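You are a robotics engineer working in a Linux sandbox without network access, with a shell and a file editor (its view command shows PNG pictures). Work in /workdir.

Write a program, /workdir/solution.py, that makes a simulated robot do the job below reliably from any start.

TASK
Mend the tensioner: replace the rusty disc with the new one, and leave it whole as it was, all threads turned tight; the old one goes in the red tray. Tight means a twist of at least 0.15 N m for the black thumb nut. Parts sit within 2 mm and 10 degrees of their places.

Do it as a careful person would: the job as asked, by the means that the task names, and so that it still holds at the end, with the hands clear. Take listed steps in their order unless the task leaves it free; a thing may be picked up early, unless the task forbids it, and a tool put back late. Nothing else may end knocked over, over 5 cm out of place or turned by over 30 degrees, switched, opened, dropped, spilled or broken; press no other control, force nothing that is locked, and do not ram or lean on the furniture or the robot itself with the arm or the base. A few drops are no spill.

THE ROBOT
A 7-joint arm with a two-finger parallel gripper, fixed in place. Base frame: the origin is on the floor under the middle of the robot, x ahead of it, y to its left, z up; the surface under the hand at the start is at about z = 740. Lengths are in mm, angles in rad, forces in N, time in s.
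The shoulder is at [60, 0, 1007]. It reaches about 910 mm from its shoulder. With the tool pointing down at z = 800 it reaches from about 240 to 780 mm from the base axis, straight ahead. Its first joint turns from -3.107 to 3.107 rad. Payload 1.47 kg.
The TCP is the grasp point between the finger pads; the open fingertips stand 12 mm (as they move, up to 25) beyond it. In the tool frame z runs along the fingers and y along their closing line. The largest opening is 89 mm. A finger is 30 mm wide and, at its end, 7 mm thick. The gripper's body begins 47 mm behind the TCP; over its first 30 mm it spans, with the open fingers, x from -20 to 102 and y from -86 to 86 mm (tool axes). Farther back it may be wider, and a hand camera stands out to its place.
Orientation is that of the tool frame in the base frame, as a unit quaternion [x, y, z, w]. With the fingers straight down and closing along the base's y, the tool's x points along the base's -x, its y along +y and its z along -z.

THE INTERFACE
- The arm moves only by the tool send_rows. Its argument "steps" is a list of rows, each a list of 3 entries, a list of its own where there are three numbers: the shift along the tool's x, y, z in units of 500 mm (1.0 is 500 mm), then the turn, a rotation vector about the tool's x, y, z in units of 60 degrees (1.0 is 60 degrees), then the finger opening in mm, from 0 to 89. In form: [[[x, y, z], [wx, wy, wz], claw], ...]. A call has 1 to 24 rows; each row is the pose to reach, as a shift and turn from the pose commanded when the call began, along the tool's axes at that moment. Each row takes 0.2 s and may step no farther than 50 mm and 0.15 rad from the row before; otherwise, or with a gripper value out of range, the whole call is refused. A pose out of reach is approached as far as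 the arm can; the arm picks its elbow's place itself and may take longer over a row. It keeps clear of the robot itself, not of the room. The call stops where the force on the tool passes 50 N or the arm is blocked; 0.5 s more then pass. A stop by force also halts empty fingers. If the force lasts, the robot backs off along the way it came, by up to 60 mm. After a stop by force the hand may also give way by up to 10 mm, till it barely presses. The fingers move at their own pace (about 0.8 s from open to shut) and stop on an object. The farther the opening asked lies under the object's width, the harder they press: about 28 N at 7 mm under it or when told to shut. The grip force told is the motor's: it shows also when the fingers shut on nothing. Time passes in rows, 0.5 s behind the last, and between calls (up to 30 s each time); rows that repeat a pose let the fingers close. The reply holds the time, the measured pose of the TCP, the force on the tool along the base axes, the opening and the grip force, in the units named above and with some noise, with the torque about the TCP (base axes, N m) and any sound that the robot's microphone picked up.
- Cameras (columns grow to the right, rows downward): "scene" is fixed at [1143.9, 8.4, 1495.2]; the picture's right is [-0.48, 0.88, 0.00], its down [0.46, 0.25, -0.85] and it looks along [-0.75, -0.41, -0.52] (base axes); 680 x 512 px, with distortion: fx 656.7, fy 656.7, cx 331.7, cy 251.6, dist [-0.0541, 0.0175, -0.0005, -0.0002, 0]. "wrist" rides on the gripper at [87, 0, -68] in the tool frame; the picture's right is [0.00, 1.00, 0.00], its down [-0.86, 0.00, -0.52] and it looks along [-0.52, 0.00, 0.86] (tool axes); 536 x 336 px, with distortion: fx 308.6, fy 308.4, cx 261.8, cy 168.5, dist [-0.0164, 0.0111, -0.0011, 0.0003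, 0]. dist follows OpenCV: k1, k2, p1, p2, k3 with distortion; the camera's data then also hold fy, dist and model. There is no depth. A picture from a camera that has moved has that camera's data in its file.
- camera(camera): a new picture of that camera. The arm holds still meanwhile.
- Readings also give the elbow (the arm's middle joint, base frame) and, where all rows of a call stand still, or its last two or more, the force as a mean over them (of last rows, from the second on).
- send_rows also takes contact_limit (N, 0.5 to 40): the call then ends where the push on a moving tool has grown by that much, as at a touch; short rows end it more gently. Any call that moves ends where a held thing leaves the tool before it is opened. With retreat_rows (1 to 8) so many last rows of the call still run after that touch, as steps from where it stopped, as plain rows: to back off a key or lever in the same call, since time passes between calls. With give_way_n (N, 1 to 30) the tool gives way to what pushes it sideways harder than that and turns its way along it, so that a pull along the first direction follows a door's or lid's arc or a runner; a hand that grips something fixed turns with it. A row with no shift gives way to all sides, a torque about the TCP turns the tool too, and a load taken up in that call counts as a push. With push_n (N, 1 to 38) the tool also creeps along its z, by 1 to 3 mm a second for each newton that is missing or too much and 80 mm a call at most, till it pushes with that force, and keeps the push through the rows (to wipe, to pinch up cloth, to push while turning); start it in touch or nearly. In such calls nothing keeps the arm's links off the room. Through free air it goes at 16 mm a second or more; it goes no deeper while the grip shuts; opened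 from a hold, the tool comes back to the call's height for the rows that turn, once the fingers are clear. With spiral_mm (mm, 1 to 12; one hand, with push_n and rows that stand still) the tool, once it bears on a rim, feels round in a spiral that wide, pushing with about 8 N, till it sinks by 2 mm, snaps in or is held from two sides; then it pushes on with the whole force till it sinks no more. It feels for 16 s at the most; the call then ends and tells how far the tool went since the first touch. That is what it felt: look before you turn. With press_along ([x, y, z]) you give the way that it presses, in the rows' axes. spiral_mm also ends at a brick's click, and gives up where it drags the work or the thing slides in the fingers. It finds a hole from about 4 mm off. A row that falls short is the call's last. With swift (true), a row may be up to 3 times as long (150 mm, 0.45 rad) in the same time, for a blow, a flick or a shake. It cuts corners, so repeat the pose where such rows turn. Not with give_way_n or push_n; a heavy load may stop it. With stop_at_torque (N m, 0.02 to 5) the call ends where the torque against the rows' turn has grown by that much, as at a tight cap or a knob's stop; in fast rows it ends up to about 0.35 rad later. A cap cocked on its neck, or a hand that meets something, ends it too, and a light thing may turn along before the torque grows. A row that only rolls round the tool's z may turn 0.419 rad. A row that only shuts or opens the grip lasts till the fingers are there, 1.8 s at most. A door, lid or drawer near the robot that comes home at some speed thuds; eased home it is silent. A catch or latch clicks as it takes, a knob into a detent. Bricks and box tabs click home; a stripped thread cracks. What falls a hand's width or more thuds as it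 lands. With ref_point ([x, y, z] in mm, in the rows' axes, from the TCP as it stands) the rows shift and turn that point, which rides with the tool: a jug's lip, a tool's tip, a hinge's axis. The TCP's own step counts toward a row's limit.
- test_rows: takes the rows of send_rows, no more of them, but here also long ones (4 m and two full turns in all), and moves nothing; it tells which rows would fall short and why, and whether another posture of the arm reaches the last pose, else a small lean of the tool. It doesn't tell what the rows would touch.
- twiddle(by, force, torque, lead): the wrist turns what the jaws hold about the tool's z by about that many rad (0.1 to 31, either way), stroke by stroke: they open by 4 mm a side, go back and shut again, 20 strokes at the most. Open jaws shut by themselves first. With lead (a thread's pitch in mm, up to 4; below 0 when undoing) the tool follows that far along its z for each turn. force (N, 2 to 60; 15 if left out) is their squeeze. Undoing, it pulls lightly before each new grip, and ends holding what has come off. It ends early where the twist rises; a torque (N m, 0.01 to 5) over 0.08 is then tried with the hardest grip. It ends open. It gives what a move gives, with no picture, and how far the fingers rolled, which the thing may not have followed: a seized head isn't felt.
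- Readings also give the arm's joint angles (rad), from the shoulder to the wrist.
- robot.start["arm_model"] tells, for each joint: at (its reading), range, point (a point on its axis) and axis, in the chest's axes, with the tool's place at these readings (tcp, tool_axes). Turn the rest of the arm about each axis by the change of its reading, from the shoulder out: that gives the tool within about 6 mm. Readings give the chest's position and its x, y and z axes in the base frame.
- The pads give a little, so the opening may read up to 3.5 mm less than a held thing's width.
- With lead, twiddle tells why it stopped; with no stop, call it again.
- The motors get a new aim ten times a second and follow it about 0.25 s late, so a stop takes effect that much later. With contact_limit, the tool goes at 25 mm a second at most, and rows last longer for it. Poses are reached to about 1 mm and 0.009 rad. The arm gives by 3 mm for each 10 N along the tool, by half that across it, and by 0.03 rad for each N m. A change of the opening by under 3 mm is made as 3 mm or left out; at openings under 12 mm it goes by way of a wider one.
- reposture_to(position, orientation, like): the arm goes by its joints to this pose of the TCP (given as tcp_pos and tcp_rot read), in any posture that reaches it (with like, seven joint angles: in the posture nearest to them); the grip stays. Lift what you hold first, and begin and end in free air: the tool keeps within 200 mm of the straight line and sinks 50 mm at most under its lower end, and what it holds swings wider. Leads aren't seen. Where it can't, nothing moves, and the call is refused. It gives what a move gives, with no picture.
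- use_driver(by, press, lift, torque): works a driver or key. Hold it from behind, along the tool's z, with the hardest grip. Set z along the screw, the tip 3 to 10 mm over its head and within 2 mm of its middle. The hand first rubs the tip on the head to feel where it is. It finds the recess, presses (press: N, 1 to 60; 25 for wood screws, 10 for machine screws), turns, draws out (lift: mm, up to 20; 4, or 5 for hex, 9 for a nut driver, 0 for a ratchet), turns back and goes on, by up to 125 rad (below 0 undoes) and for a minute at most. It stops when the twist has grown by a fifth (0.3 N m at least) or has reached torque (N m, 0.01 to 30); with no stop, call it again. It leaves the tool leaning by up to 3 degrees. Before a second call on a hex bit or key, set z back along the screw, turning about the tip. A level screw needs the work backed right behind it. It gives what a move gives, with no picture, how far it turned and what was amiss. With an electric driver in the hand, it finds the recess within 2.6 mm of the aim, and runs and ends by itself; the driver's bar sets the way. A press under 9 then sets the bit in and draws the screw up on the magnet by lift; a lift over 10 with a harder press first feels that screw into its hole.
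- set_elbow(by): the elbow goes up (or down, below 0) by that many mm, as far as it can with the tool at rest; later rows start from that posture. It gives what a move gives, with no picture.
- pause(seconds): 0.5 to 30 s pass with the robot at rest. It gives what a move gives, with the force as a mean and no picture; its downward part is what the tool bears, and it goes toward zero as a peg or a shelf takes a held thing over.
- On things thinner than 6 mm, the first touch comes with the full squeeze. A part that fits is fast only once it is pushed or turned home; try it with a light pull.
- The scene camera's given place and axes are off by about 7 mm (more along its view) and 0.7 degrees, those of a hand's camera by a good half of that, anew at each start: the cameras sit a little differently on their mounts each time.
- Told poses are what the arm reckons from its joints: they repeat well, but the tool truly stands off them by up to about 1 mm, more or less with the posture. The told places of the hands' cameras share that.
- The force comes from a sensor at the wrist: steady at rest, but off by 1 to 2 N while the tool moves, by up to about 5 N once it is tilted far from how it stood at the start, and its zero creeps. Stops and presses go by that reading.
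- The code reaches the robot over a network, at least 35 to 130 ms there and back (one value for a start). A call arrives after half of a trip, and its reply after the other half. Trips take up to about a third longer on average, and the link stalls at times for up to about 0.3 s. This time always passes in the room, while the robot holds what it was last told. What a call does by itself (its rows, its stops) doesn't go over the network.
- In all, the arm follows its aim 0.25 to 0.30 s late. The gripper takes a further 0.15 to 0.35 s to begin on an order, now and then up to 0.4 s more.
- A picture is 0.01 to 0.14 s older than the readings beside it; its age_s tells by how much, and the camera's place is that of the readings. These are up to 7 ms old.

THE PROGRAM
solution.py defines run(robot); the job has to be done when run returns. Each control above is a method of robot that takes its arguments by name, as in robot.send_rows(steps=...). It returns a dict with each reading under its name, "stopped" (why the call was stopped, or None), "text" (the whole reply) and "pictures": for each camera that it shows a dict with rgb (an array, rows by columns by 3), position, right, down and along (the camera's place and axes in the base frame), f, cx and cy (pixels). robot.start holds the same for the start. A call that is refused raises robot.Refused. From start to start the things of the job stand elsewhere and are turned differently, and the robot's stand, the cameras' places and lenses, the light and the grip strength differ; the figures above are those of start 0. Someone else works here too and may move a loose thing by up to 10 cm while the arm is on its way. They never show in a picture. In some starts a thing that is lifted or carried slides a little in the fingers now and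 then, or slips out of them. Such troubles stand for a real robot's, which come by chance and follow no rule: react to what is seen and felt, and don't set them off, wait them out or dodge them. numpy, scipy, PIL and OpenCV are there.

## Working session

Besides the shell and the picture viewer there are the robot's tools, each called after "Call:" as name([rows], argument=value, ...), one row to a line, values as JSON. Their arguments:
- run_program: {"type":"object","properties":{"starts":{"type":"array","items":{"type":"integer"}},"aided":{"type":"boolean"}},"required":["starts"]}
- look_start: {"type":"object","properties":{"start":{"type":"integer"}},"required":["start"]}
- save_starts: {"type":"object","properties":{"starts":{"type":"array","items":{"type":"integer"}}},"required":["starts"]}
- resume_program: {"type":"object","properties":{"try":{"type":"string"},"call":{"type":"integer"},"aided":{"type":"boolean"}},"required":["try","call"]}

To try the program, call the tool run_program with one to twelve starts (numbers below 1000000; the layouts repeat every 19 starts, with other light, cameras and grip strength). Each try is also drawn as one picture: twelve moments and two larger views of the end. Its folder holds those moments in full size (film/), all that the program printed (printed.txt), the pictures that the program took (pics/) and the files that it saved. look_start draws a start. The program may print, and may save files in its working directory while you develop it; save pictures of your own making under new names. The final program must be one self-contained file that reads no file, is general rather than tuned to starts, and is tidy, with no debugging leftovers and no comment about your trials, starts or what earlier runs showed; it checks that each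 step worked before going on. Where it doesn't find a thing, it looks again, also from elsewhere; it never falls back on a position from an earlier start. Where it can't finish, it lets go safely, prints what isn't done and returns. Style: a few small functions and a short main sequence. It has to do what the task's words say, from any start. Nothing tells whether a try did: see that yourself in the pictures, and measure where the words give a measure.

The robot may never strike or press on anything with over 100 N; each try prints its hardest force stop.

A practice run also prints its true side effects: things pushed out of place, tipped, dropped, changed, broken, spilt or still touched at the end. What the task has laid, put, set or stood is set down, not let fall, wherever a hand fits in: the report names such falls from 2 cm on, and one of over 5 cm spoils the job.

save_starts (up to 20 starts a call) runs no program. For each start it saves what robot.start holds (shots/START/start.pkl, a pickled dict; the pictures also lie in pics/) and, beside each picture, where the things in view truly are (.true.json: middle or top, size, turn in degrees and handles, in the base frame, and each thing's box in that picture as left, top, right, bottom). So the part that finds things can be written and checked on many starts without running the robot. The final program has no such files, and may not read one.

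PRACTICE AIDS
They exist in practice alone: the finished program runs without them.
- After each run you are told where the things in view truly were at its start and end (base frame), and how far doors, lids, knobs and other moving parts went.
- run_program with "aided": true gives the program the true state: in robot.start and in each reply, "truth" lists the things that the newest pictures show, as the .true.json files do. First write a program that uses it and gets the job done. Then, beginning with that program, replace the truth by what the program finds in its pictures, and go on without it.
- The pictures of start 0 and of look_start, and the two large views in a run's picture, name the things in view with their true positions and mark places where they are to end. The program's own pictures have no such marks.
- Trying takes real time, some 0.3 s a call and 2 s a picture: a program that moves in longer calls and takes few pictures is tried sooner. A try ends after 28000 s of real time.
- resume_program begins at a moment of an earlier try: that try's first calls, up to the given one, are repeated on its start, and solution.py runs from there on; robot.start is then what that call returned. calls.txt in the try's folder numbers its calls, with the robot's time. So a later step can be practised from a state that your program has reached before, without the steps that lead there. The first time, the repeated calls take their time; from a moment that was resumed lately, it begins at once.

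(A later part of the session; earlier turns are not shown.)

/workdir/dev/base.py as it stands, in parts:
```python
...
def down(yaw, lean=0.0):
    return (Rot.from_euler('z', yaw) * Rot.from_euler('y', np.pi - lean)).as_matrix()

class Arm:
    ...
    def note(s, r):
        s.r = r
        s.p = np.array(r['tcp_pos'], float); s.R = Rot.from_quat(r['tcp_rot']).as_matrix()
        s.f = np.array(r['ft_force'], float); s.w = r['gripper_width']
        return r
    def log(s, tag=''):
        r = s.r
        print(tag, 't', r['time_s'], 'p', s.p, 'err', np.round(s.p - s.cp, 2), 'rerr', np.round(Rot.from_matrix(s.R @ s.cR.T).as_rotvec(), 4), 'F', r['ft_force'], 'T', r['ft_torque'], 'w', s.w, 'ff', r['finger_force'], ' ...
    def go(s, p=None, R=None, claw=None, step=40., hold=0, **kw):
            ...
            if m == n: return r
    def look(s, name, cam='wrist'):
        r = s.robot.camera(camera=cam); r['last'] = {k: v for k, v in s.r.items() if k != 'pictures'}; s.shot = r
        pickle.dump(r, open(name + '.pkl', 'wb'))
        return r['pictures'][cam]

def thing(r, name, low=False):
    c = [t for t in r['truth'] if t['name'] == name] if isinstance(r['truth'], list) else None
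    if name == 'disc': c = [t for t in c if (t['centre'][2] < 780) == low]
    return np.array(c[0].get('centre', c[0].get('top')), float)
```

View /workdir/pics/a.png

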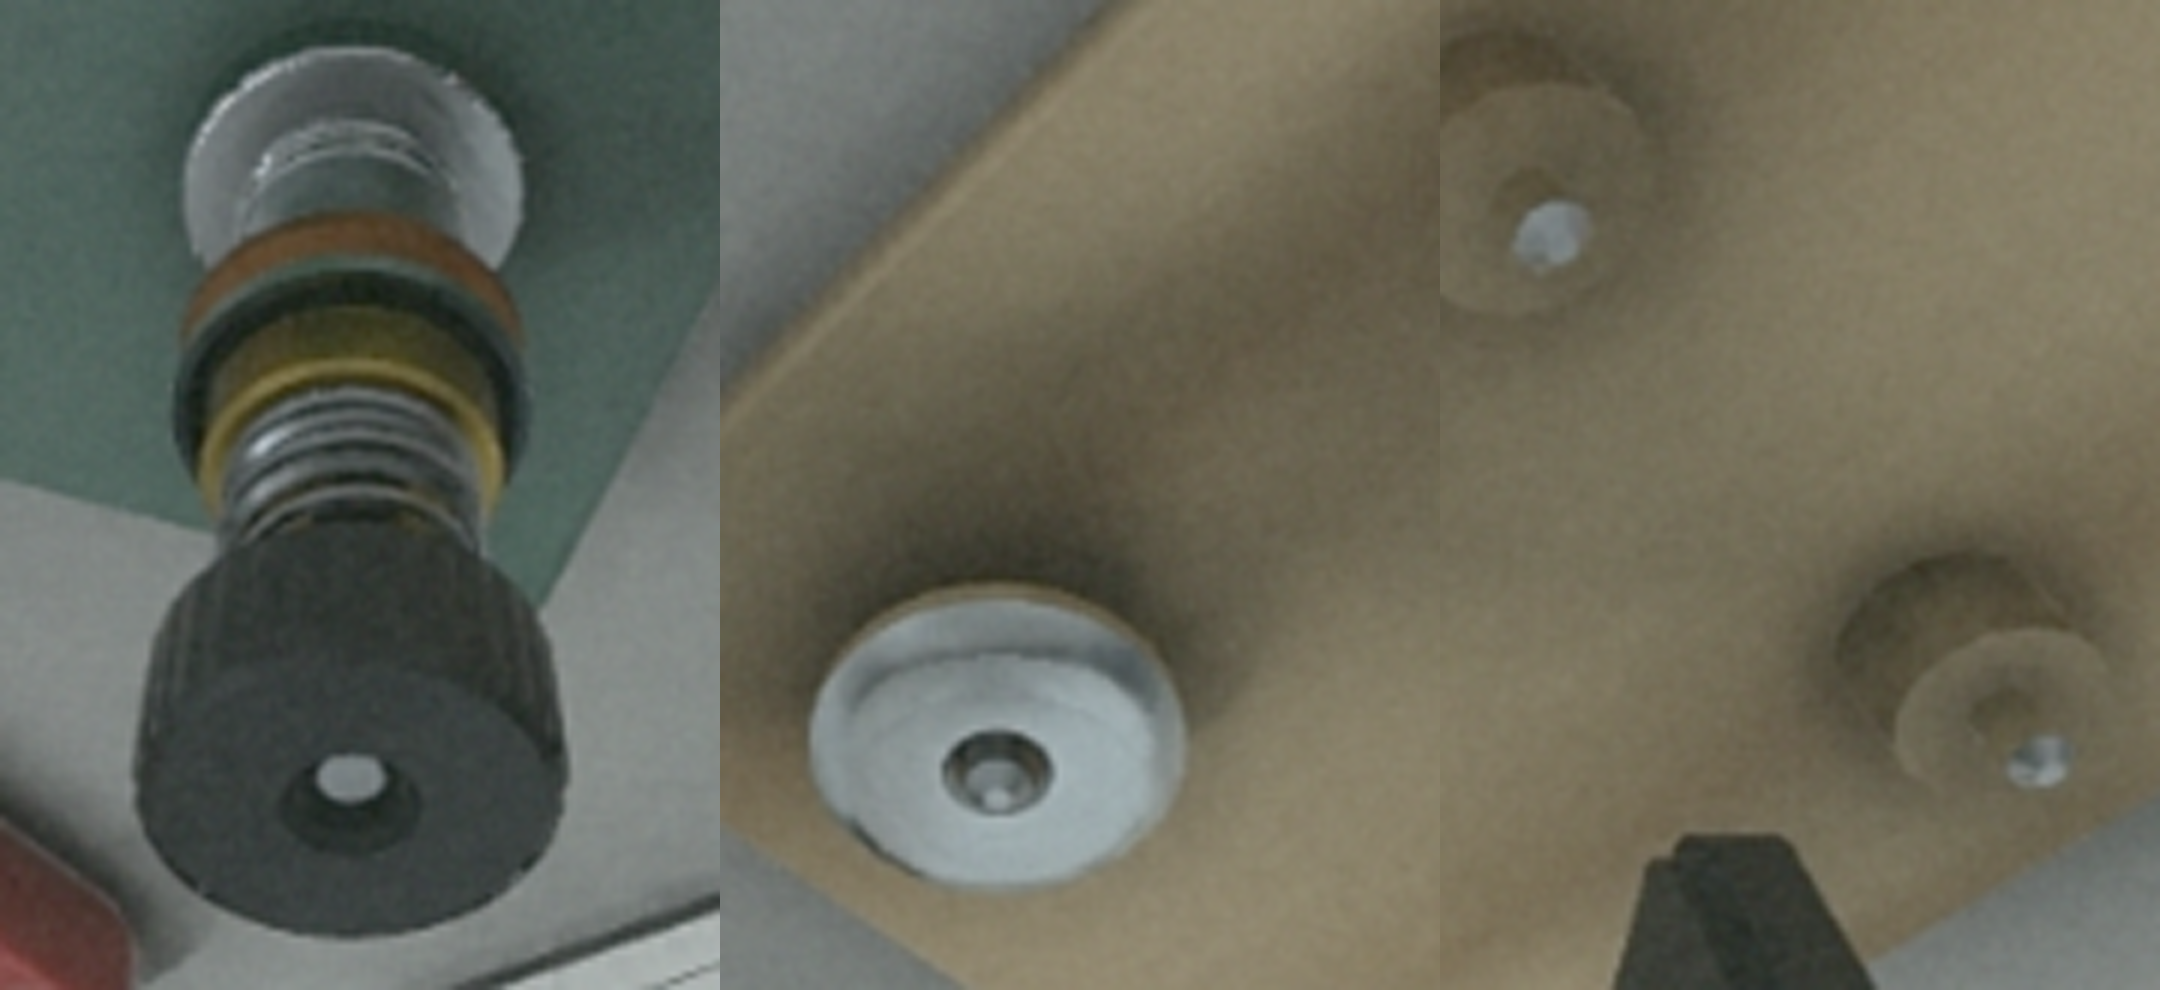

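```bash
cd /workdir; cat > dev/camutil.py <<'EOF'
import numpy as np, cv2, pickle
def Kof(c): return np.array([[c['f'],0,c['cx']],[0,c.get('fy',c['f']),c['cy']],[0,0,1.]])
def Rof(c): return np.array([c['right'],c['down'],c['along']])
def proj(c,P):
    Q=(np.atleast_2d(P)-c['position'])@Rof(c).T
    return cv2.projectPoints(Q.astype(float),np.zeros(3),np.zeros(3),Kof(c),np.array(c['dist'],float))[0].reshape(-1,2)
def onplane(c,uv,z):
    n=cv2.undistortPoints(np.array(uv,float).reshape(-1,1,2),Kof(c),np.array(c['dist'],float)).reshape(-1,2)
    d=np.c_[n,np.ones(len(n))]@Rof(c)
    return c['position']+d*((z-c['position'][2])/d[:,2])[:,None]
def ortho(c,ctr,z,half,res):
    g=np.arange(-half,half,res)
    X,Y=np.meshgrid(g,-g)
    uv=proj(c,np.c_[X.ravel()+ctr[0],Y.ravel()+ctr[1],np.full(X.size,z)]).reshape(*X.shape,2).astype(np.float32)
    return cv2.remap(c['rgb'],uv[...,0],uv[...,1],cv2.INTER_CUBIC)
def L(path): return pickle.load(open(path,'rb'))
EOF
python3 -c "
import sys; sys.path.insert(0,'dev')
from camutil import *
c=L('runs/003_start5/board.pkl')['pictures']['wrist']
P=onplane(c,[[258,124],[320,62],[374,120],[450,60]],763)
y=np.radians(-91); R=np.array([[np.cos(y),np.sin(y)],[-np.sin(y),np.cos(y)]])
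print((P[:,:2]-[503,375])@R.T)
P=onplane(c,[[205,118],[308,201],[497,52]],746);print((P[:,:2]-[503,375])@R.T)
"
cat > dev/e2.py <<'EOF'
def tr(a, *names):
    a.look('tmp')
    for t in a.shot['truth']:
        if t['name'] in names: print('   truth', t['name'], t['centre'], t['yaw'], t['tilt'])
def run(robot):
    a = Arm(robot)
    b = thing(robot.start, 'rusty disc'); d = thing(robot.start, 'disc', True)
    yaw = np.arctan2(b[1], b[0] - 60) - 1.57
    a.go([b[0], b[1], 900], down(yaw), claw=40); a.log('over')
    a.go([b[0], b[1], 857], hold=2); a.log('at'); a.look('at')
    a.go(claw=19, hold=2); a.log('grip'); a.look('grip')
    for k in range(8):
        r = a.note(robot.twiddle(by=-6.28, lead=-1.0, force=25, torque=0.5)); print(r['text']); a.log('tw')
        a.look('tw%d' % k); tr(a, 'black thumb nut', 'green service block', 'cone spring')
        if a.w < 27: break
EOF
cat dev/base.py dev/e2.py > solution.py
```

```text
[[ 60.38165276 -31.9938936 ]
 [  1.63056062 -32.8012439 ]
 [  1.03954569  25.24296543]
 [-57.22822598  26.42451178]]
[[ 90.28035107 -59.8424156 ]
 [ 88.52274471  56.41933492]
 [-86.6969752   54.52245722]]
```

Call:
run_program(starts=[5], aided=true)

```text
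start 5: the program ran to its end; ended at 232 s after 26 calls; force stops 0; side effects: tension nut is still touched; picture: runs/004_start5/film.png
truly, at the start (base frame, mm): green service block middle [502.0, 175.0, 791.0], turned -66.0 degrees; disc middle [472.0, 316.0, 760.0], turned 89.0 degrees; disc middle [502.0, 175.0, 804.0], turned -66.0 degrees; brass pressure washer middle [502.0, 175.0, 810.0], turned -66.0 degrees; cone spring middle [502.0, 175.0, 822.0], turned -66.0 degrees; black thumb nut middle [502.0, 175.0, 837.0], turned -66.0 degrees; rusty disc middle [502.0, 175.0, 800.0], turned -66.0 degrees; red tray top [524.0, -9.0, 744.0], turned -98.0 degrees; peg board middle [503.0, 375.0, 752.0], turned -91.0 degrees; red tray middle [524.0, -9.0, 751.0], turned -98.0 degrees; tensioner leaflet middle [775.0, 228.0, 873.0], turned -108.0 degrees
truly, at the end (base frame, mm): green service block middle [502.0, 175.0, 791.0], turned -66.0 degrees; disc middle [472.0, 316.0, 760.0], turned 89.0 degrees; disc middle [502.0, 175.0, 804.0], turned -66.0 degrees; brass pressure washer middle [502.0, 175.0, 810.0], turned -66.0 degrees; cone spring middle [502.0, 175.0, 822.0], turned -66.0 degrees; black thumb nut middle [502.0, 176.0, 849.0], turned -175.0 degrees; rusty disc middle [502.0, 175.0, 800.0], turned -66.0 degrees; red tray top [524.0, -9.0, 744.0], turned -98.0 degrees; red tray middle [524.0, -9.0, 751.0], turned -98.0 degrees; peg board middle [503.0, 375.0, 752.0], turned -91.0 degrees; tensioner leaflet middle [775.0, 228.0, 873.0], turned -108.0 degrees
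841.0] -66.0 0
time_s: 178.6
tcp_pos: [502.5, 174.7, 862.6]
tcp_rot: [0.563, 0.827, -0.008, -0.01]
ft_force: [0.1, 0.2, 0.0]
mean force: [0.01, 0.16, -0.03]
ft_torque: [-0.04, 0.02, 0.01]
gripper_width: 38.7
finger_force: 0.0
joint angles: [0.108, 0.178, 0.272, 2.145, -0.054, 0.85, -1.532]
elbow: [159.1, 25.1, 1286.0]
chest position: [0.0, 0.0, 1007.0]
chest axes: [[1.0, 0.0, 0.0], [0.0, 1.0, 0.0], [0.0, 0.0, 1.0]]
fingers rolled: -6.283
strokes: 3
tw t 178.6 p [502.5 174.7 862.6] err [ 0.5 -0.3  5.6] rerr [-0.002   0.0255 -0.0024] F [0.1, 0.2, 0.0] T [-0.04, 0.02, 0.01] w 38.7 ff 0.0 j [0.108, 0.178, 0.272, 2.145, -0.054, 0.85, -1.532] stop None
   truth green service block [502.0, 175.0, 791.0] -66.0 0
   truth cone spring [502.0, 175.0, 822.0] -66.0 0
   truth black thumb nut [502.0, 175.0, 842.0] -66.0 0
time_s: 212.5
tcp_pos: [502.3, 174.8, 863.8]
tcp_rot: [0.565, 0.825, -0.008, -0.009]
ft_force: [0.0, 0.2, 0.2]
mean force: [-0.04, -0.01, 0.12]
ft_torque: [-0.02, -0.01, 0.01]
gripper_width: 38.7
finger_force: 0.1
joint angles: [0.093, 0.175, 0.291, 2.145, -0.059, 0.852, -1.522]
elbow: [158.9, 24.1, 1286.9]
chest position: [0.0, 0.0, 1007.0]
chest axes: [[1.0, 0.0, 0.0], [0.0, 1.0, 0.0], [0.0, 0.0, 1.0]]
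fingers rolled: -6.283
strokes: 3
tw t 212.5 p [502.3 174.8 863.8] err [ 0.3 -0.2  6.8] rerr [-0.0031  0.0239 -0.008 ] F [0.0, 0.2, 0.2] T [-0.02, -0.01, 0.01] w 38.7 ff 0.1 j [0.093, 0.175, 0.291, 2.145, -0.059, 0.852, -1.522] stop None
   truth green service block [502.0, 175.0, 791.0] -66.0 0
   truth cone spring [502.0, 175.0, 822.0] -66.0 0
   truth black thumb nut [502.0, 175.0, 843.0] -66.0 0
time_s: 231.5
tcp_pos: [502.3, 175.6, 869.7]
tcp_rot: [-0.011, 1.0, -0.003, -0.014]
ft_force: [0.1, -0.1, -0.3]
ft_torque: [0.0, 0.02, 0.01]
gripper_width: 25.9
finger_force: 27.8
joint angles: [-0.021, 0.176, 0.41, 2.133, -0.086, 0.876, -2.723]
elbow: [158.9, 19.1, 1286.8]
chest position: [0.0, 0.0, 1007.0]
chest axes: [[1.0, 0.0, 0.0], [0.0, 1.0, 0.0], [0.0, 0.0, 1.0]]
fingers rolled: -4.363
strokes: 2
stopped: it has come off its thread and is still held
tw t 231.5 p [502.3 175.6 869.7] err [ 0.3  0.6 12.7] rerr [0.0115 0.0282 1.2149] F [0.1, -0.1, -0.3] T [0.0, 0.02, 0.01] w 25.9 ff 27.8 j [-0.021, 0.176, 0.41, 2.133, -0.086, 0.876, -2.723] stop it has come off its thread and is still held
   truth green service block [502.0, 175.0, 791.0] -66.0 0
   truth cone spring [502.0, 175.0, 822.0] -66.0 0
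   truth black thumb nut [502.0, 176.0, 849.0] -175.0 3
```

```bash
cd /workdir; grep -E "^(tw|over|at|grip) |thumb|rolled|strokes|stopped|sound" runs/004_start5/printed.txt | cut -c1-220; python3 -c "
import cv2,numpy as np,pickle
n=['at','grip','tw0','tw3','tw6','tw7']
ims=[pickle.load(open(f'runs/004_start5/{x}.pkl','rb'))['pictures']['wrist']['rgb'][120:,130:400,::-1] for x in n]
cv2.imwrite('pics/a.png',cv2.resize(np.vstack([np.hstack(ims[i:i+3]) for i in range(0,6,3)]),None,fx=2,fy=2,interpolation=cv2.INTER_CUBIC))
"
```

```text
over t 2.4 p [502.1 174.8 899.8] err [ 0.1 -0.2 -0.2] rerr [ 0.0044 -0.0006 -0.0007] F [-0.1, -0.3, 0.1] T [0.03, -0.02, 0.02] w 40.3 ff 0.0 j [0.775, 0.103, -0.41, 2.131, 0.056, 0.915, -1.614] stop None
at t 3.8 p [501.7 175.  856.5] err [-0.3  0.  -0.5] rerr [ 0.0044 -0.0006  0.002 ] F [-0.2, -0.1, 0.1] T [0.02, -0.02, 0.0] w 40.3 ff 0.1 j [0.759, 0.178, -0.393, 2.18, 0.098, 0.798, -1.648] stop None
grip t 6.2 p [501.5 174.9 856.7] err [-0.5 -0.1 -0.3] rerr [ 0.0017 -0.0011  0.002 ] F [-0.4, -0.3, 0.6] T [0.0, 0.04, 0.03] w 25.9 ff 16.5 j [0.759, 0.176, -0.393, 2.18, 0.098, 0.798, -1.646] stop None
fingers rolled: -6.283
strokes: 3
tw t 40.8 p [501.8 174.8 858.1] err [-0.2 -0.2  1.1] rerr [ 0.0073  0.0072 -0.008 ] F [0.0, 0.1, 0.3] T [-0.01, 0.0, 0.02] w 38.7 ff 0.0 j [0.466, 0.164, -0.094, 2.175, 0.033, 0.805, -1.59] stop None
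   truth black thumb nut [502.0, 175.0, 838.0] -67.0 0
fingers rolled: -6.283
strokes: 3
tw t 74.8 p [501.5 175.5 859.5] err [-0.5  0.5  2.5] rerr [ 0.0029  0.015  -0.0035] F [0.3, 0.1, 0.1] T [0.0, 0.04, 0.01] w 38.7 ff 0.2 j [0.295, 0.169, 0.082, 2.164, -0.007, 0.822, -1.564] stop None
   truth black thumb nut [502.0, 175.0, 839.0] -67.0 0
fingers rolled: -6.283
strokes: 3
tw t 109.3 p [501.9 175.1 860.5] err [-0.1  0.1  3.5] rerr [ 0.0035  0.0194 -0.0024] F [0.0, -0.1, 0.0] T [0.0, -0.01, 0.01] w 38.7 ff 0.0 j [0.197, 0.171, 0.18, 2.159, -0.028, 0.829, -1.553] stop None
   truth black thumb nut [502.0, 175.0, 840.0] -67.0 0
fingers rolled: -6.283
strokes: 3
tw t 143.6 p [502.2 174.6 861.6] err [ 0.2 -0.4  4.6] rerr [-0.0009  0.02    0.002 ] F [0.4, -0.2, 0.1] T [0.02, 0.05, 0.0] w 38.7 ff 0.2 j [0.141, 0.173, 0.237, 2.154, -0.047, 0.84, -1.543] stop None
   truth black thumb nut [502.0, 175.0, 841.0] -66.0 0
fingers rolled: -6.283
strokes: 3
tw t 178.6 p [502.5 174.7 862.6] err [ 0.5 -0.3  5.6] rerr [-0.002   0.0255 -0.0024] F [0.1, 0.2, 0.0] T [-0.04, 0.02, 0.01] w 38.7 ff 0.0 j [0.108, 0.178, 0.272, 2.145, -0.054, 0.85, -1.532] stop None
   truth black thumb nut [502.0, 175.0, 842.0] -66.0 0
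fingers rolled: -6.283
strokes: 3
tw t 212.5 p [502.3 174.8 863.8] err [ 0.3 -0.2  6.8] rerr [-0.0031  0.0239 -0.008 ] F [0.0, 0.2, 0.2] T [-0.02, -0.01, 0.01] w 38.7 ff 0.1 j [0.093, 0.175, 0.291, 2.145, -0.059, 0.852, -1.522] stop None
   truth black thumb nut [502.0, 175.0, 843.0] -66.0 0
fingers rolled: -4.363
strokes: 2
stopped: it has come off its thread and is still held
tw t 231.5 p [502.3 175.6 869.7] err [ 0.3  0.6 12.7] rerr [0.0115 0.0282 1.2149] F [0.1, -0.1, -0.3] T [0.0, 0.02, 0.01] w 25.9 ff 27.8 j [-0.021, 0.176, 0.41, 2.133, -0.086, 0.876, -2.723] stop it has come off its thre
   truth black thumb nut [502.0, 176.0, 849.0] -175.0 3Traceback (most recent call last):
  File "<string>", line 4, in <module>
    ims=[pickle.load(open(f'runs/004_start5/{x}.pkl','rb'))['pictures']['wrist']['rgb'][120:,130:400,::-1] for x in n]
                     ~~~~^^^^^^^^^^^^^^^^^^^^^^^^^^^^^^^^^
FileNotFoundError: [Errno 2] No such file or directory: 'runs/004_start5/tw7.pkl'
```

View /workdir/pics/a.png

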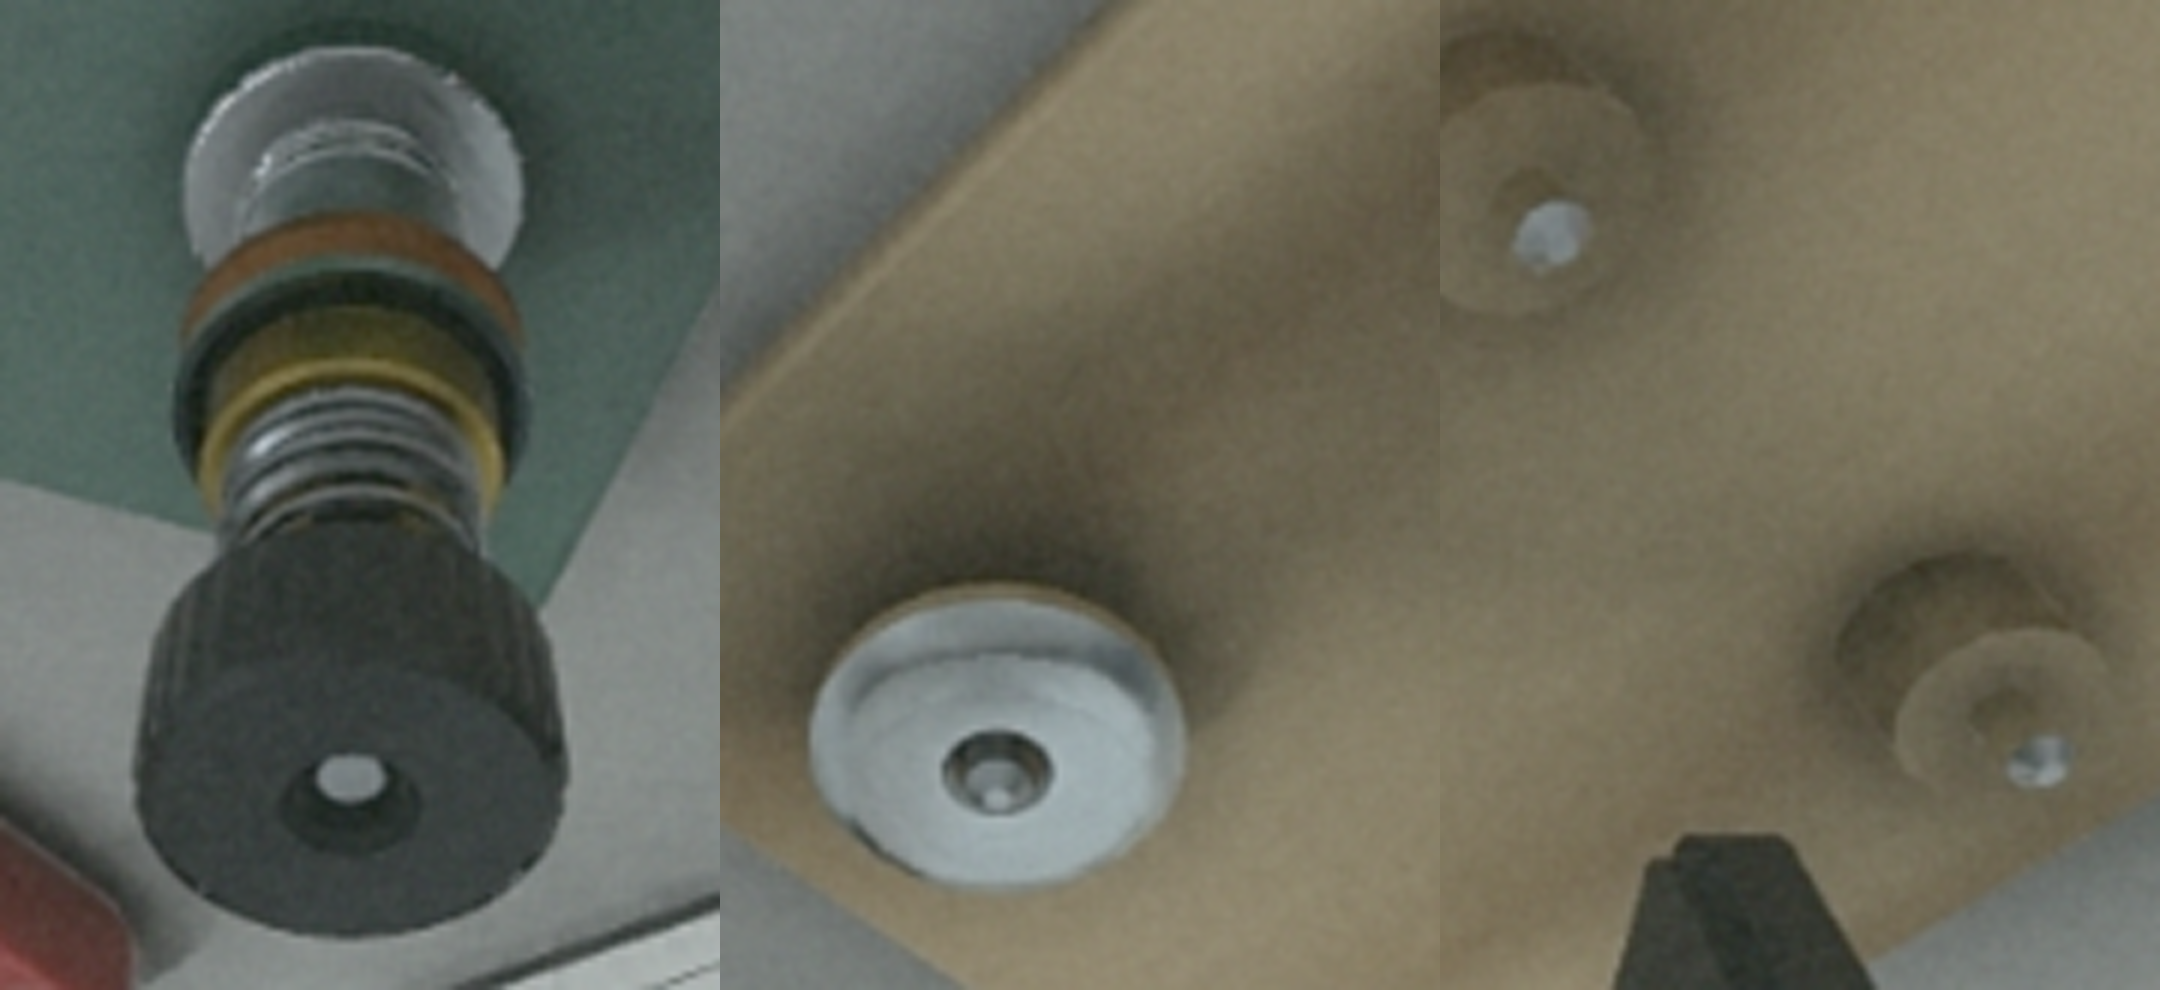

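```bash
cd /workdir; cat runs/004_start5/calls.txt | cut -c1-150 | tail -8; python3 -c "
import cv2,numpy as np,pickle
n=['at','grip','tw0','tw3','tw5','tw6']
ims=[pickle.load(open(f'runs/004_start5/{x}.pkl','rb'))['pictures']['wrist']['rgb'][120:,130:400,::-1] for x in n]
cv2.imwrite('pics/a.png',cv2.resize(np.vstack([np.hstack(ims[i:i+3]) for i in range(0,6,3)]),None,fx=2,fy=2,interpolation=cv2.INTER_CUBIC))
"
```

```text
19 178.7 s camera
20 178.8 s camera
21 212.5 s twiddle
22 212.5 s camera
23 212.6 s camera
24 231.5 s twiddle
25 231.6 s camera
26 231.6 s camera
```

View /workdir/pics/a.png

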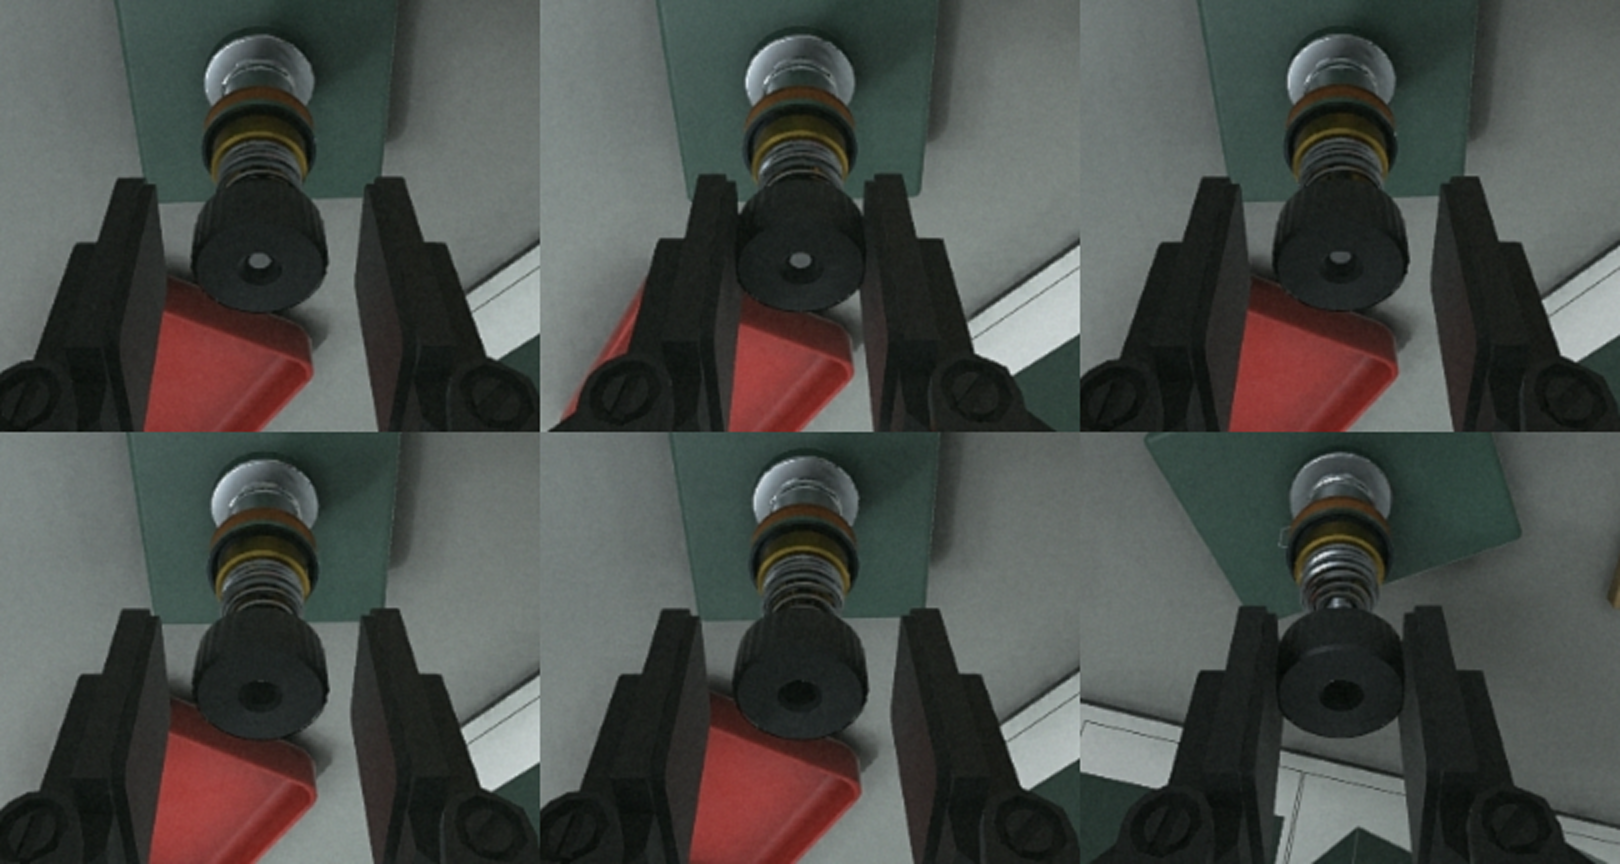

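```bash
cd /workdir; python3 - <<'EOF'
s=open('dev/base.py').read()
s=s.replace("""    def look(s""","""    def roll(s, by, dz=0., step=.4, hold=0, **kw):
        n = int(np.ceil(abs(by) / step))
        rows = [[[0, 0, dz * k / n / 500], [0, 0, by * k / n / (np.pi / 3)], s.claw] for k in range(1, n + 1)]
        r = s.note(s.robot.send_rows(steps=rows + rows[-1:] * hold, **kw))
        if r['stopped']:
            by = Rot.from_matrix(s.cR.T @ s.R).as_rotvec()[2]; dz = 0
        s.cp = s.cp + s.cR[:, 2] * dz; s.cR = s.cR @ Rot.from_rotvec([0, 0, by]).as_matrix()
        return r
    def look(s""")
s=s.replace("""print(tag, 't', r['time_s'], 'p', s.p, 'err', np.round(s.p - s.cp, 2), 'rerr', np.round(Rot.from_matrix(s.R @ s.cR.T).as_rotvec(), 4), 'F', r['ft_force'], 'T', r['ft_torque'], 'w', s.w, 'ff', r['finger_force'], 'j', r['joint angles'], 'stop', r['stopped'])""",
"""print(tag, 't', r['time_s'], 'p', s.p, 'e', np.round(s.p - s.cp, 1), 're', np.round(Rot.from_matrix(s.R @ s.cR.T).as_rotvec()*1000).astype(int), 'F', r.get('mean force', r['ft_force']), 'Tz', r['ft_torque'][2], 'w', s.w, 'ff', r['finger_force'], 'j7', r['joint angles'][6], (r['stopped'] or '')[:60], r.get('sound', ''))""")
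open('dev/base.py','w').write(s)
EOF
cat > dev/e3.py <<'EOF'
TIP = 24.5
def tr(a, tag, *names):
    a.look(tag)
    print('   truth', [(t['name'][:9], t['centre'], t['yaw'], t['tilt']) for t in a.shot['truth'] if t['name'] in names])
def run(robot):
    a = Arm(robot)
    b = thing(robot.start, 'rusty disc'); d = thing(robot.start, 'disc', True); tray = thing(robot.start, 'red tray')
    dy = np.radians([t for t in robot.start['truth'] if t['name'] == 'disc' and t['centre'][2] < 780][0]['yaw'])
    B = np.array([[np.cos(dy), -np.sin(dy)], [np.sin(dy), np.cos(dy)]])
    pegs = [d[:2] + B @ q for q in ([120, -60], [120, 0], [60, -60], [60, 0])]
    b = b[:2]
    yaw = np.arctan2(b[1], b[0] - 60) - 1.57
    R0 = down(yaw)
    a.go([*b, 900], R0, claw=36); a.log('over')
    a.go([*b, 832 + TIP], hold=2); a.log('at')
    for k in range(14):
        a.roll(np.pi); a.log('back')
        a.go(claw=15, hold=1); a.log('grip')
        if k == 0:
            for i in range(4): a.roll(-.05, hold=2); a.log('  loosen')
            a.roll(-np.pi + .2, -.5, hold=2)
        else: a.roll(-np.pi, -.5, hold=2)
        a.log('turn %d' % k)
        if k > 9:
            z = a.cp.copy()
            a.go(z + [0, 0, 1.5], step=.5, hold=2); a.log('  pull')
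            if abs(a.f[2]) < 1.5: break
            a.go(z)
        a.go(claw=36)
    def place(xy, z, name, op):
        a.go([*a.cp[:2], 890], step=10); a.log('lift'); tr(a, name + '_lift', name)
        a.go([*xy, 890]); 
        top = 842 if z > 790 else 765
        a.go([*xy, top + 32 + TIP]); tr(a, name + '_hover%d' % top, name)
        a.go([*xy, top + 4 + TIP], hold=2); a.log('above')
        a.go([*xy, z + TIP - 1.5], step=2, contact_limit=4); a.log('down'); 
        if op:
            a.go(claw=op); a.log('open'); a.go([*xy, 890], step=10); tr(a, name + '_put%d' % top, name)
    def pick(xy, z, name, op, cl):
        a.go([*xy, 890], claw=op); a.go([*xy, z + TIP], step=15, hold=2); a.log('at ' + name)
        a.go(claw=cl, hold=2); a.log('grip'); a.look(name + '_grip%d' % z)
    place(pegs[0], 760, 'black thumb nut', 36)
    pick(b, 815, 'cone spring', 30, 8); place(pegs[1], 759, 'cone spring', 30)
    pick(b, 807.5, 'brass pressure washer', 32, 10); place(pegs[2], 759.5, 'brass pressure washer', 32)
    pick(b, 802.5, 'disc', 38, 15); place(pegs[3], 758.5, 'disc', 38)
    pick(b, 796, 'rusty disc', 38, 15)
    a.go([*b, 890], step=10); tr(a, 'rusty_lift', 'rusty disc'); a.go([*tray[:2], 890]); a.go([*tray[:2], 780]); a.go([*tray[:2], 760], step=2, contact_limit=3); a.log('tray')
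    a.go(claw=38); a.go([*tray[:2], 890]); tr(a, 'tray', 'rusty disc')
    pick(d[:2], 756, 'disc', 38, 15); place(b, 796, 'disc', 38)
    pick(pegs[3], 758.5, 'disc', 38, 15); place(b, 802.5, 'disc', 38)
    pick(pegs[2], 759.5, 'brass pressure washer', 32, 10); place(b, 807.5, 'brass pressure washer', 32)
    pick(pegs[1], 759, 'cone spring', 30, 8); place(b, 815, 'cone spring', 30)
    pick(pegs[0], 760, 'black thumb nut', 36, 15); place(b, 836, 'black thumb nut', 0)
    a.go(a.cp - [0, 0, 1], hold=2); a.log('press')
    for k in range(18):
        r = a.roll(np.pi, .5, step=.2, hold=2, stop_at_torque=.1); a.log('screw %d' % k)
        if r['stopped']: print(r['text']); break
        a.go(claw=36); 
        if k < 3 or k > 10: tr(a, 'screw', 'black thumb nut')
        a.go(R=R0 @ Rot.from_rotvec([0, 0, 1.5]).as_matrix()) if 0 else a.roll(-np.pi)
        a.go(claw=15, hold=1)
    a.note(robot.pause(seconds=1)); a.log('rest')
    for i in range(6):
        a.roll(.04, hold=3); a.log('tighten')
        if abs(a.r['ft_torque'][2]) > .25: break
    a.go(claw=40); a.go([*b, 900]); tr(a, 'end', 'black thumb nut')
EOF
cat dev/base.py dev/e3.py > solution.py
```

```text
(no output)
```

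Call:
run_program(starts=[5], aided=true)

```text
start 5: the program ran to its end; ended at 411 s after 253 calls; force stops 0; side effects: none; picture: runs/005_start5/film.png
truly, at the start (base frame, mm): green service block middle [502.0, 175.0, 791.0], turned -66.0 degrees; disc middle [472.0, 316.0, 760.0], turned 89.0 degrees; disc middle [502.0, 175.0, 804.0], turned -66.0 degrees; brass pressure washer middle [502.0, 175.0, 810.0], turned -66.0 degrees; cone spring middle [502.0, 175.0, 822.0], turned -66.0 degrees; black thumb nut middle [502.0, 175.0, 837.0], turned -66.0 degrees; rusty disc middle [502.0, 175.0, 800.0], turned -66.0 degrees; red tray top [524.0, -9.0, 744.0], turned -98.0 degrees; peg board middle [503.0, 375.0, 752.0], turned -91.0 degrees; red tray middle [524.0, -9.0, 751.0], turned -98.0 degrees; tensioner leaflet middle [775.0, 228.0, 873.0], turned -108.0 degrees
truly, at the end (base frame, mm): green service block middle [502.0, 175.0, 791.0], turned -66.0 degrees; disc middle [502.0, 175.0, 800.0], turned 88.0 degrees; disc middle [502.0, 176.0, 804.0], turned -63.0 degrees; brass pressure washer middle [502.0, 175.0, 810.0], turned -74.0 degrees; cone spring middle [502.0, 175.0, 822.0], turned -66.0 degrees; black thumb nut middle [502.0, 175.0, 837.0], turned 102.0 degrees; rusty disc middle [525.0, -8.0, 746.0], turned -66.0 degrees; red tray top [524.0, -9.0, 744.0], turned -98.0 degrees; red tray middle [524.0, -9.0, 751.0], turned -98.0 degrees; peg board middle [503.0, 375.0, 752.0], turned -91.0 degrees; tensioner leaflet middle [775.0, 228.0, 873.0], turned -108.0 degrees
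2 -0.2 -0.1] re [-4  1  2] F [-0.01, 0.06, 0.13] Tz -0.02 w 25.9 ff 27.8 j7 1.501  
screw 5 t 344.0 p [501.9 175.2 859.5] e [ 0.4 -0.1  0. ] re [-2  1  2] F [0.02, -0.13, 0.03] Tz -0.02 w 25.9 ff 28.0 j7 1.508  
screw 6 t 353.2 p [501.8 175.4 859.3] e [0.3 0.1 0.3] re [-2  1 -1] F [0.13, 0.18, -0.23] Tz -0.02 w 25.9 ff 27.6 j7 1.513  
screw 7 t 362.2 p [501.8 174.9 858.4] e [ 0.3 -0.4 -0.1] re [-2  1 -1] F [0.07, 0.33, 0.01] Tz 0.0 w 25.9 ff 28.2 j7 1.503  
screw 8 t 371.5 p [501.8 174.8 857.5] e [ 0.3 -0.5 -0.5] re [-6 -1 -1] F [-0.16, 0.24, 0.08] Tz -0.01 w 25.9 ff 27.7 j7 1.513  
screw 9 t 380.7 p [502.  174.6 857.7] e [ 0.5 -0.7  0.2] re [-2  1 -1] F [-0.37, 0.24, 0.29] Tz -0.02 w 25.9 ff 27.4 j7 1.496  
screw 10 t 389.7 p [501.8 175.1 857. ] e [ 0.3 -0.2  0. ] re [-2  1  2] F [0.0, -0.16, -0.02] Tz -0.01 w 25.9 ff 27.8 j7 1.501  
screw 11 t 399.1 p [501.9 174.9 856.7] e [ 0.4 -0.4 -0.3] re [-3  2  0] F [0.4, 0.3, -0.2] Tz 0.0 w 25.9 ff 27.9 j7 1.484 stopped in row 17: the torque grew by the amount asked; the  
time_s: 399.1
tcp_pos: [501.9, 174.9, 856.7]
tcp_rot: [0.83, -0.558, 0.0, 0.002]
ft_force: [0.4, 0.3, -0.2]
ft_torque: [0.01, 0.0, 0.0]
gripper_width: 25.9
finger_force: 27.9
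joint angles: [0.805, 0.185, -0.438, 2.175, 0.106, 0.805, 1.484]
elbow: [145.9, 57.1, 1286.0]
joints allow a turn about the tool's z of: [1.571, -4.538]
chest position: [0.0, 0.0, 1007.0]
chest axes: [[1.0, 0.0, 0.0], [0.0, 1.0, 0.0], [0.0, 0.0, 1.0]]
stopped in row 17: the torque grew by the amount asked; the commanded pose is now the measured one
rest t 400.6 p [501.9 174.9 856.6] e [ 0.4 -0.4 -0.4] re [-2  1  0] F [-0.02, -0.02, -0.03] Tz 0.03 w 25.9 ff 28.0 j7 1.484  
tighten t 402.0 p [501.9 174.8 856.6] e [ 0.4 -0.5 -0.4] re [-2  1  1] F [0.09, -0.28, 0.03] Tz 0.08 w 25.9 ff 27.5 j7 1.52  
tighten t 403.4 p [501.9 174.8 856.6] e [ 0.4 -0.5 -0.4] re [-2  1  4] F [0.2, -0.42, -0.1] Tz 0.06 w 25.9 ff 27.7 j7 1.559  
tighten t 404.9 p [501.9 174.8 856.6] e [ 0.4 -0.5 -0.4] re [-2  1  4] F [0.24, -0.34, -0.02] Tz 0.07 w 25.9 ff 27.4 j7 1.597  
tighten t 406.3 p [501.9 174.9 856.6] e [ 0.4 -0.4 -0.4] re [-2  1  1] F [0.27, -0.43, 0.15] Tz 0.07 w 25.9 ff 27.8 j7 1.641  
tighten t 407.7 p [501.9 174.9 856.6] e [ 0.4 -0.4 -0.4] re [-2  1  1] F [0.14, -0.21, 0.16] Tz 0.1 w 25.9 ff 28.4 j7 1.679  
tighten t 409.1 p [501.9 174.8 856.6] e [ 0.4 -0.5 -0.4] re [-3  3  2] F [0.0, -0.12, 0.19] Tz 0.09 w 25.9 ff 27.7 j7 1.719  
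   truth [('black thu', [502.0, 175.0, 837.0], 102.0, 0)]
```

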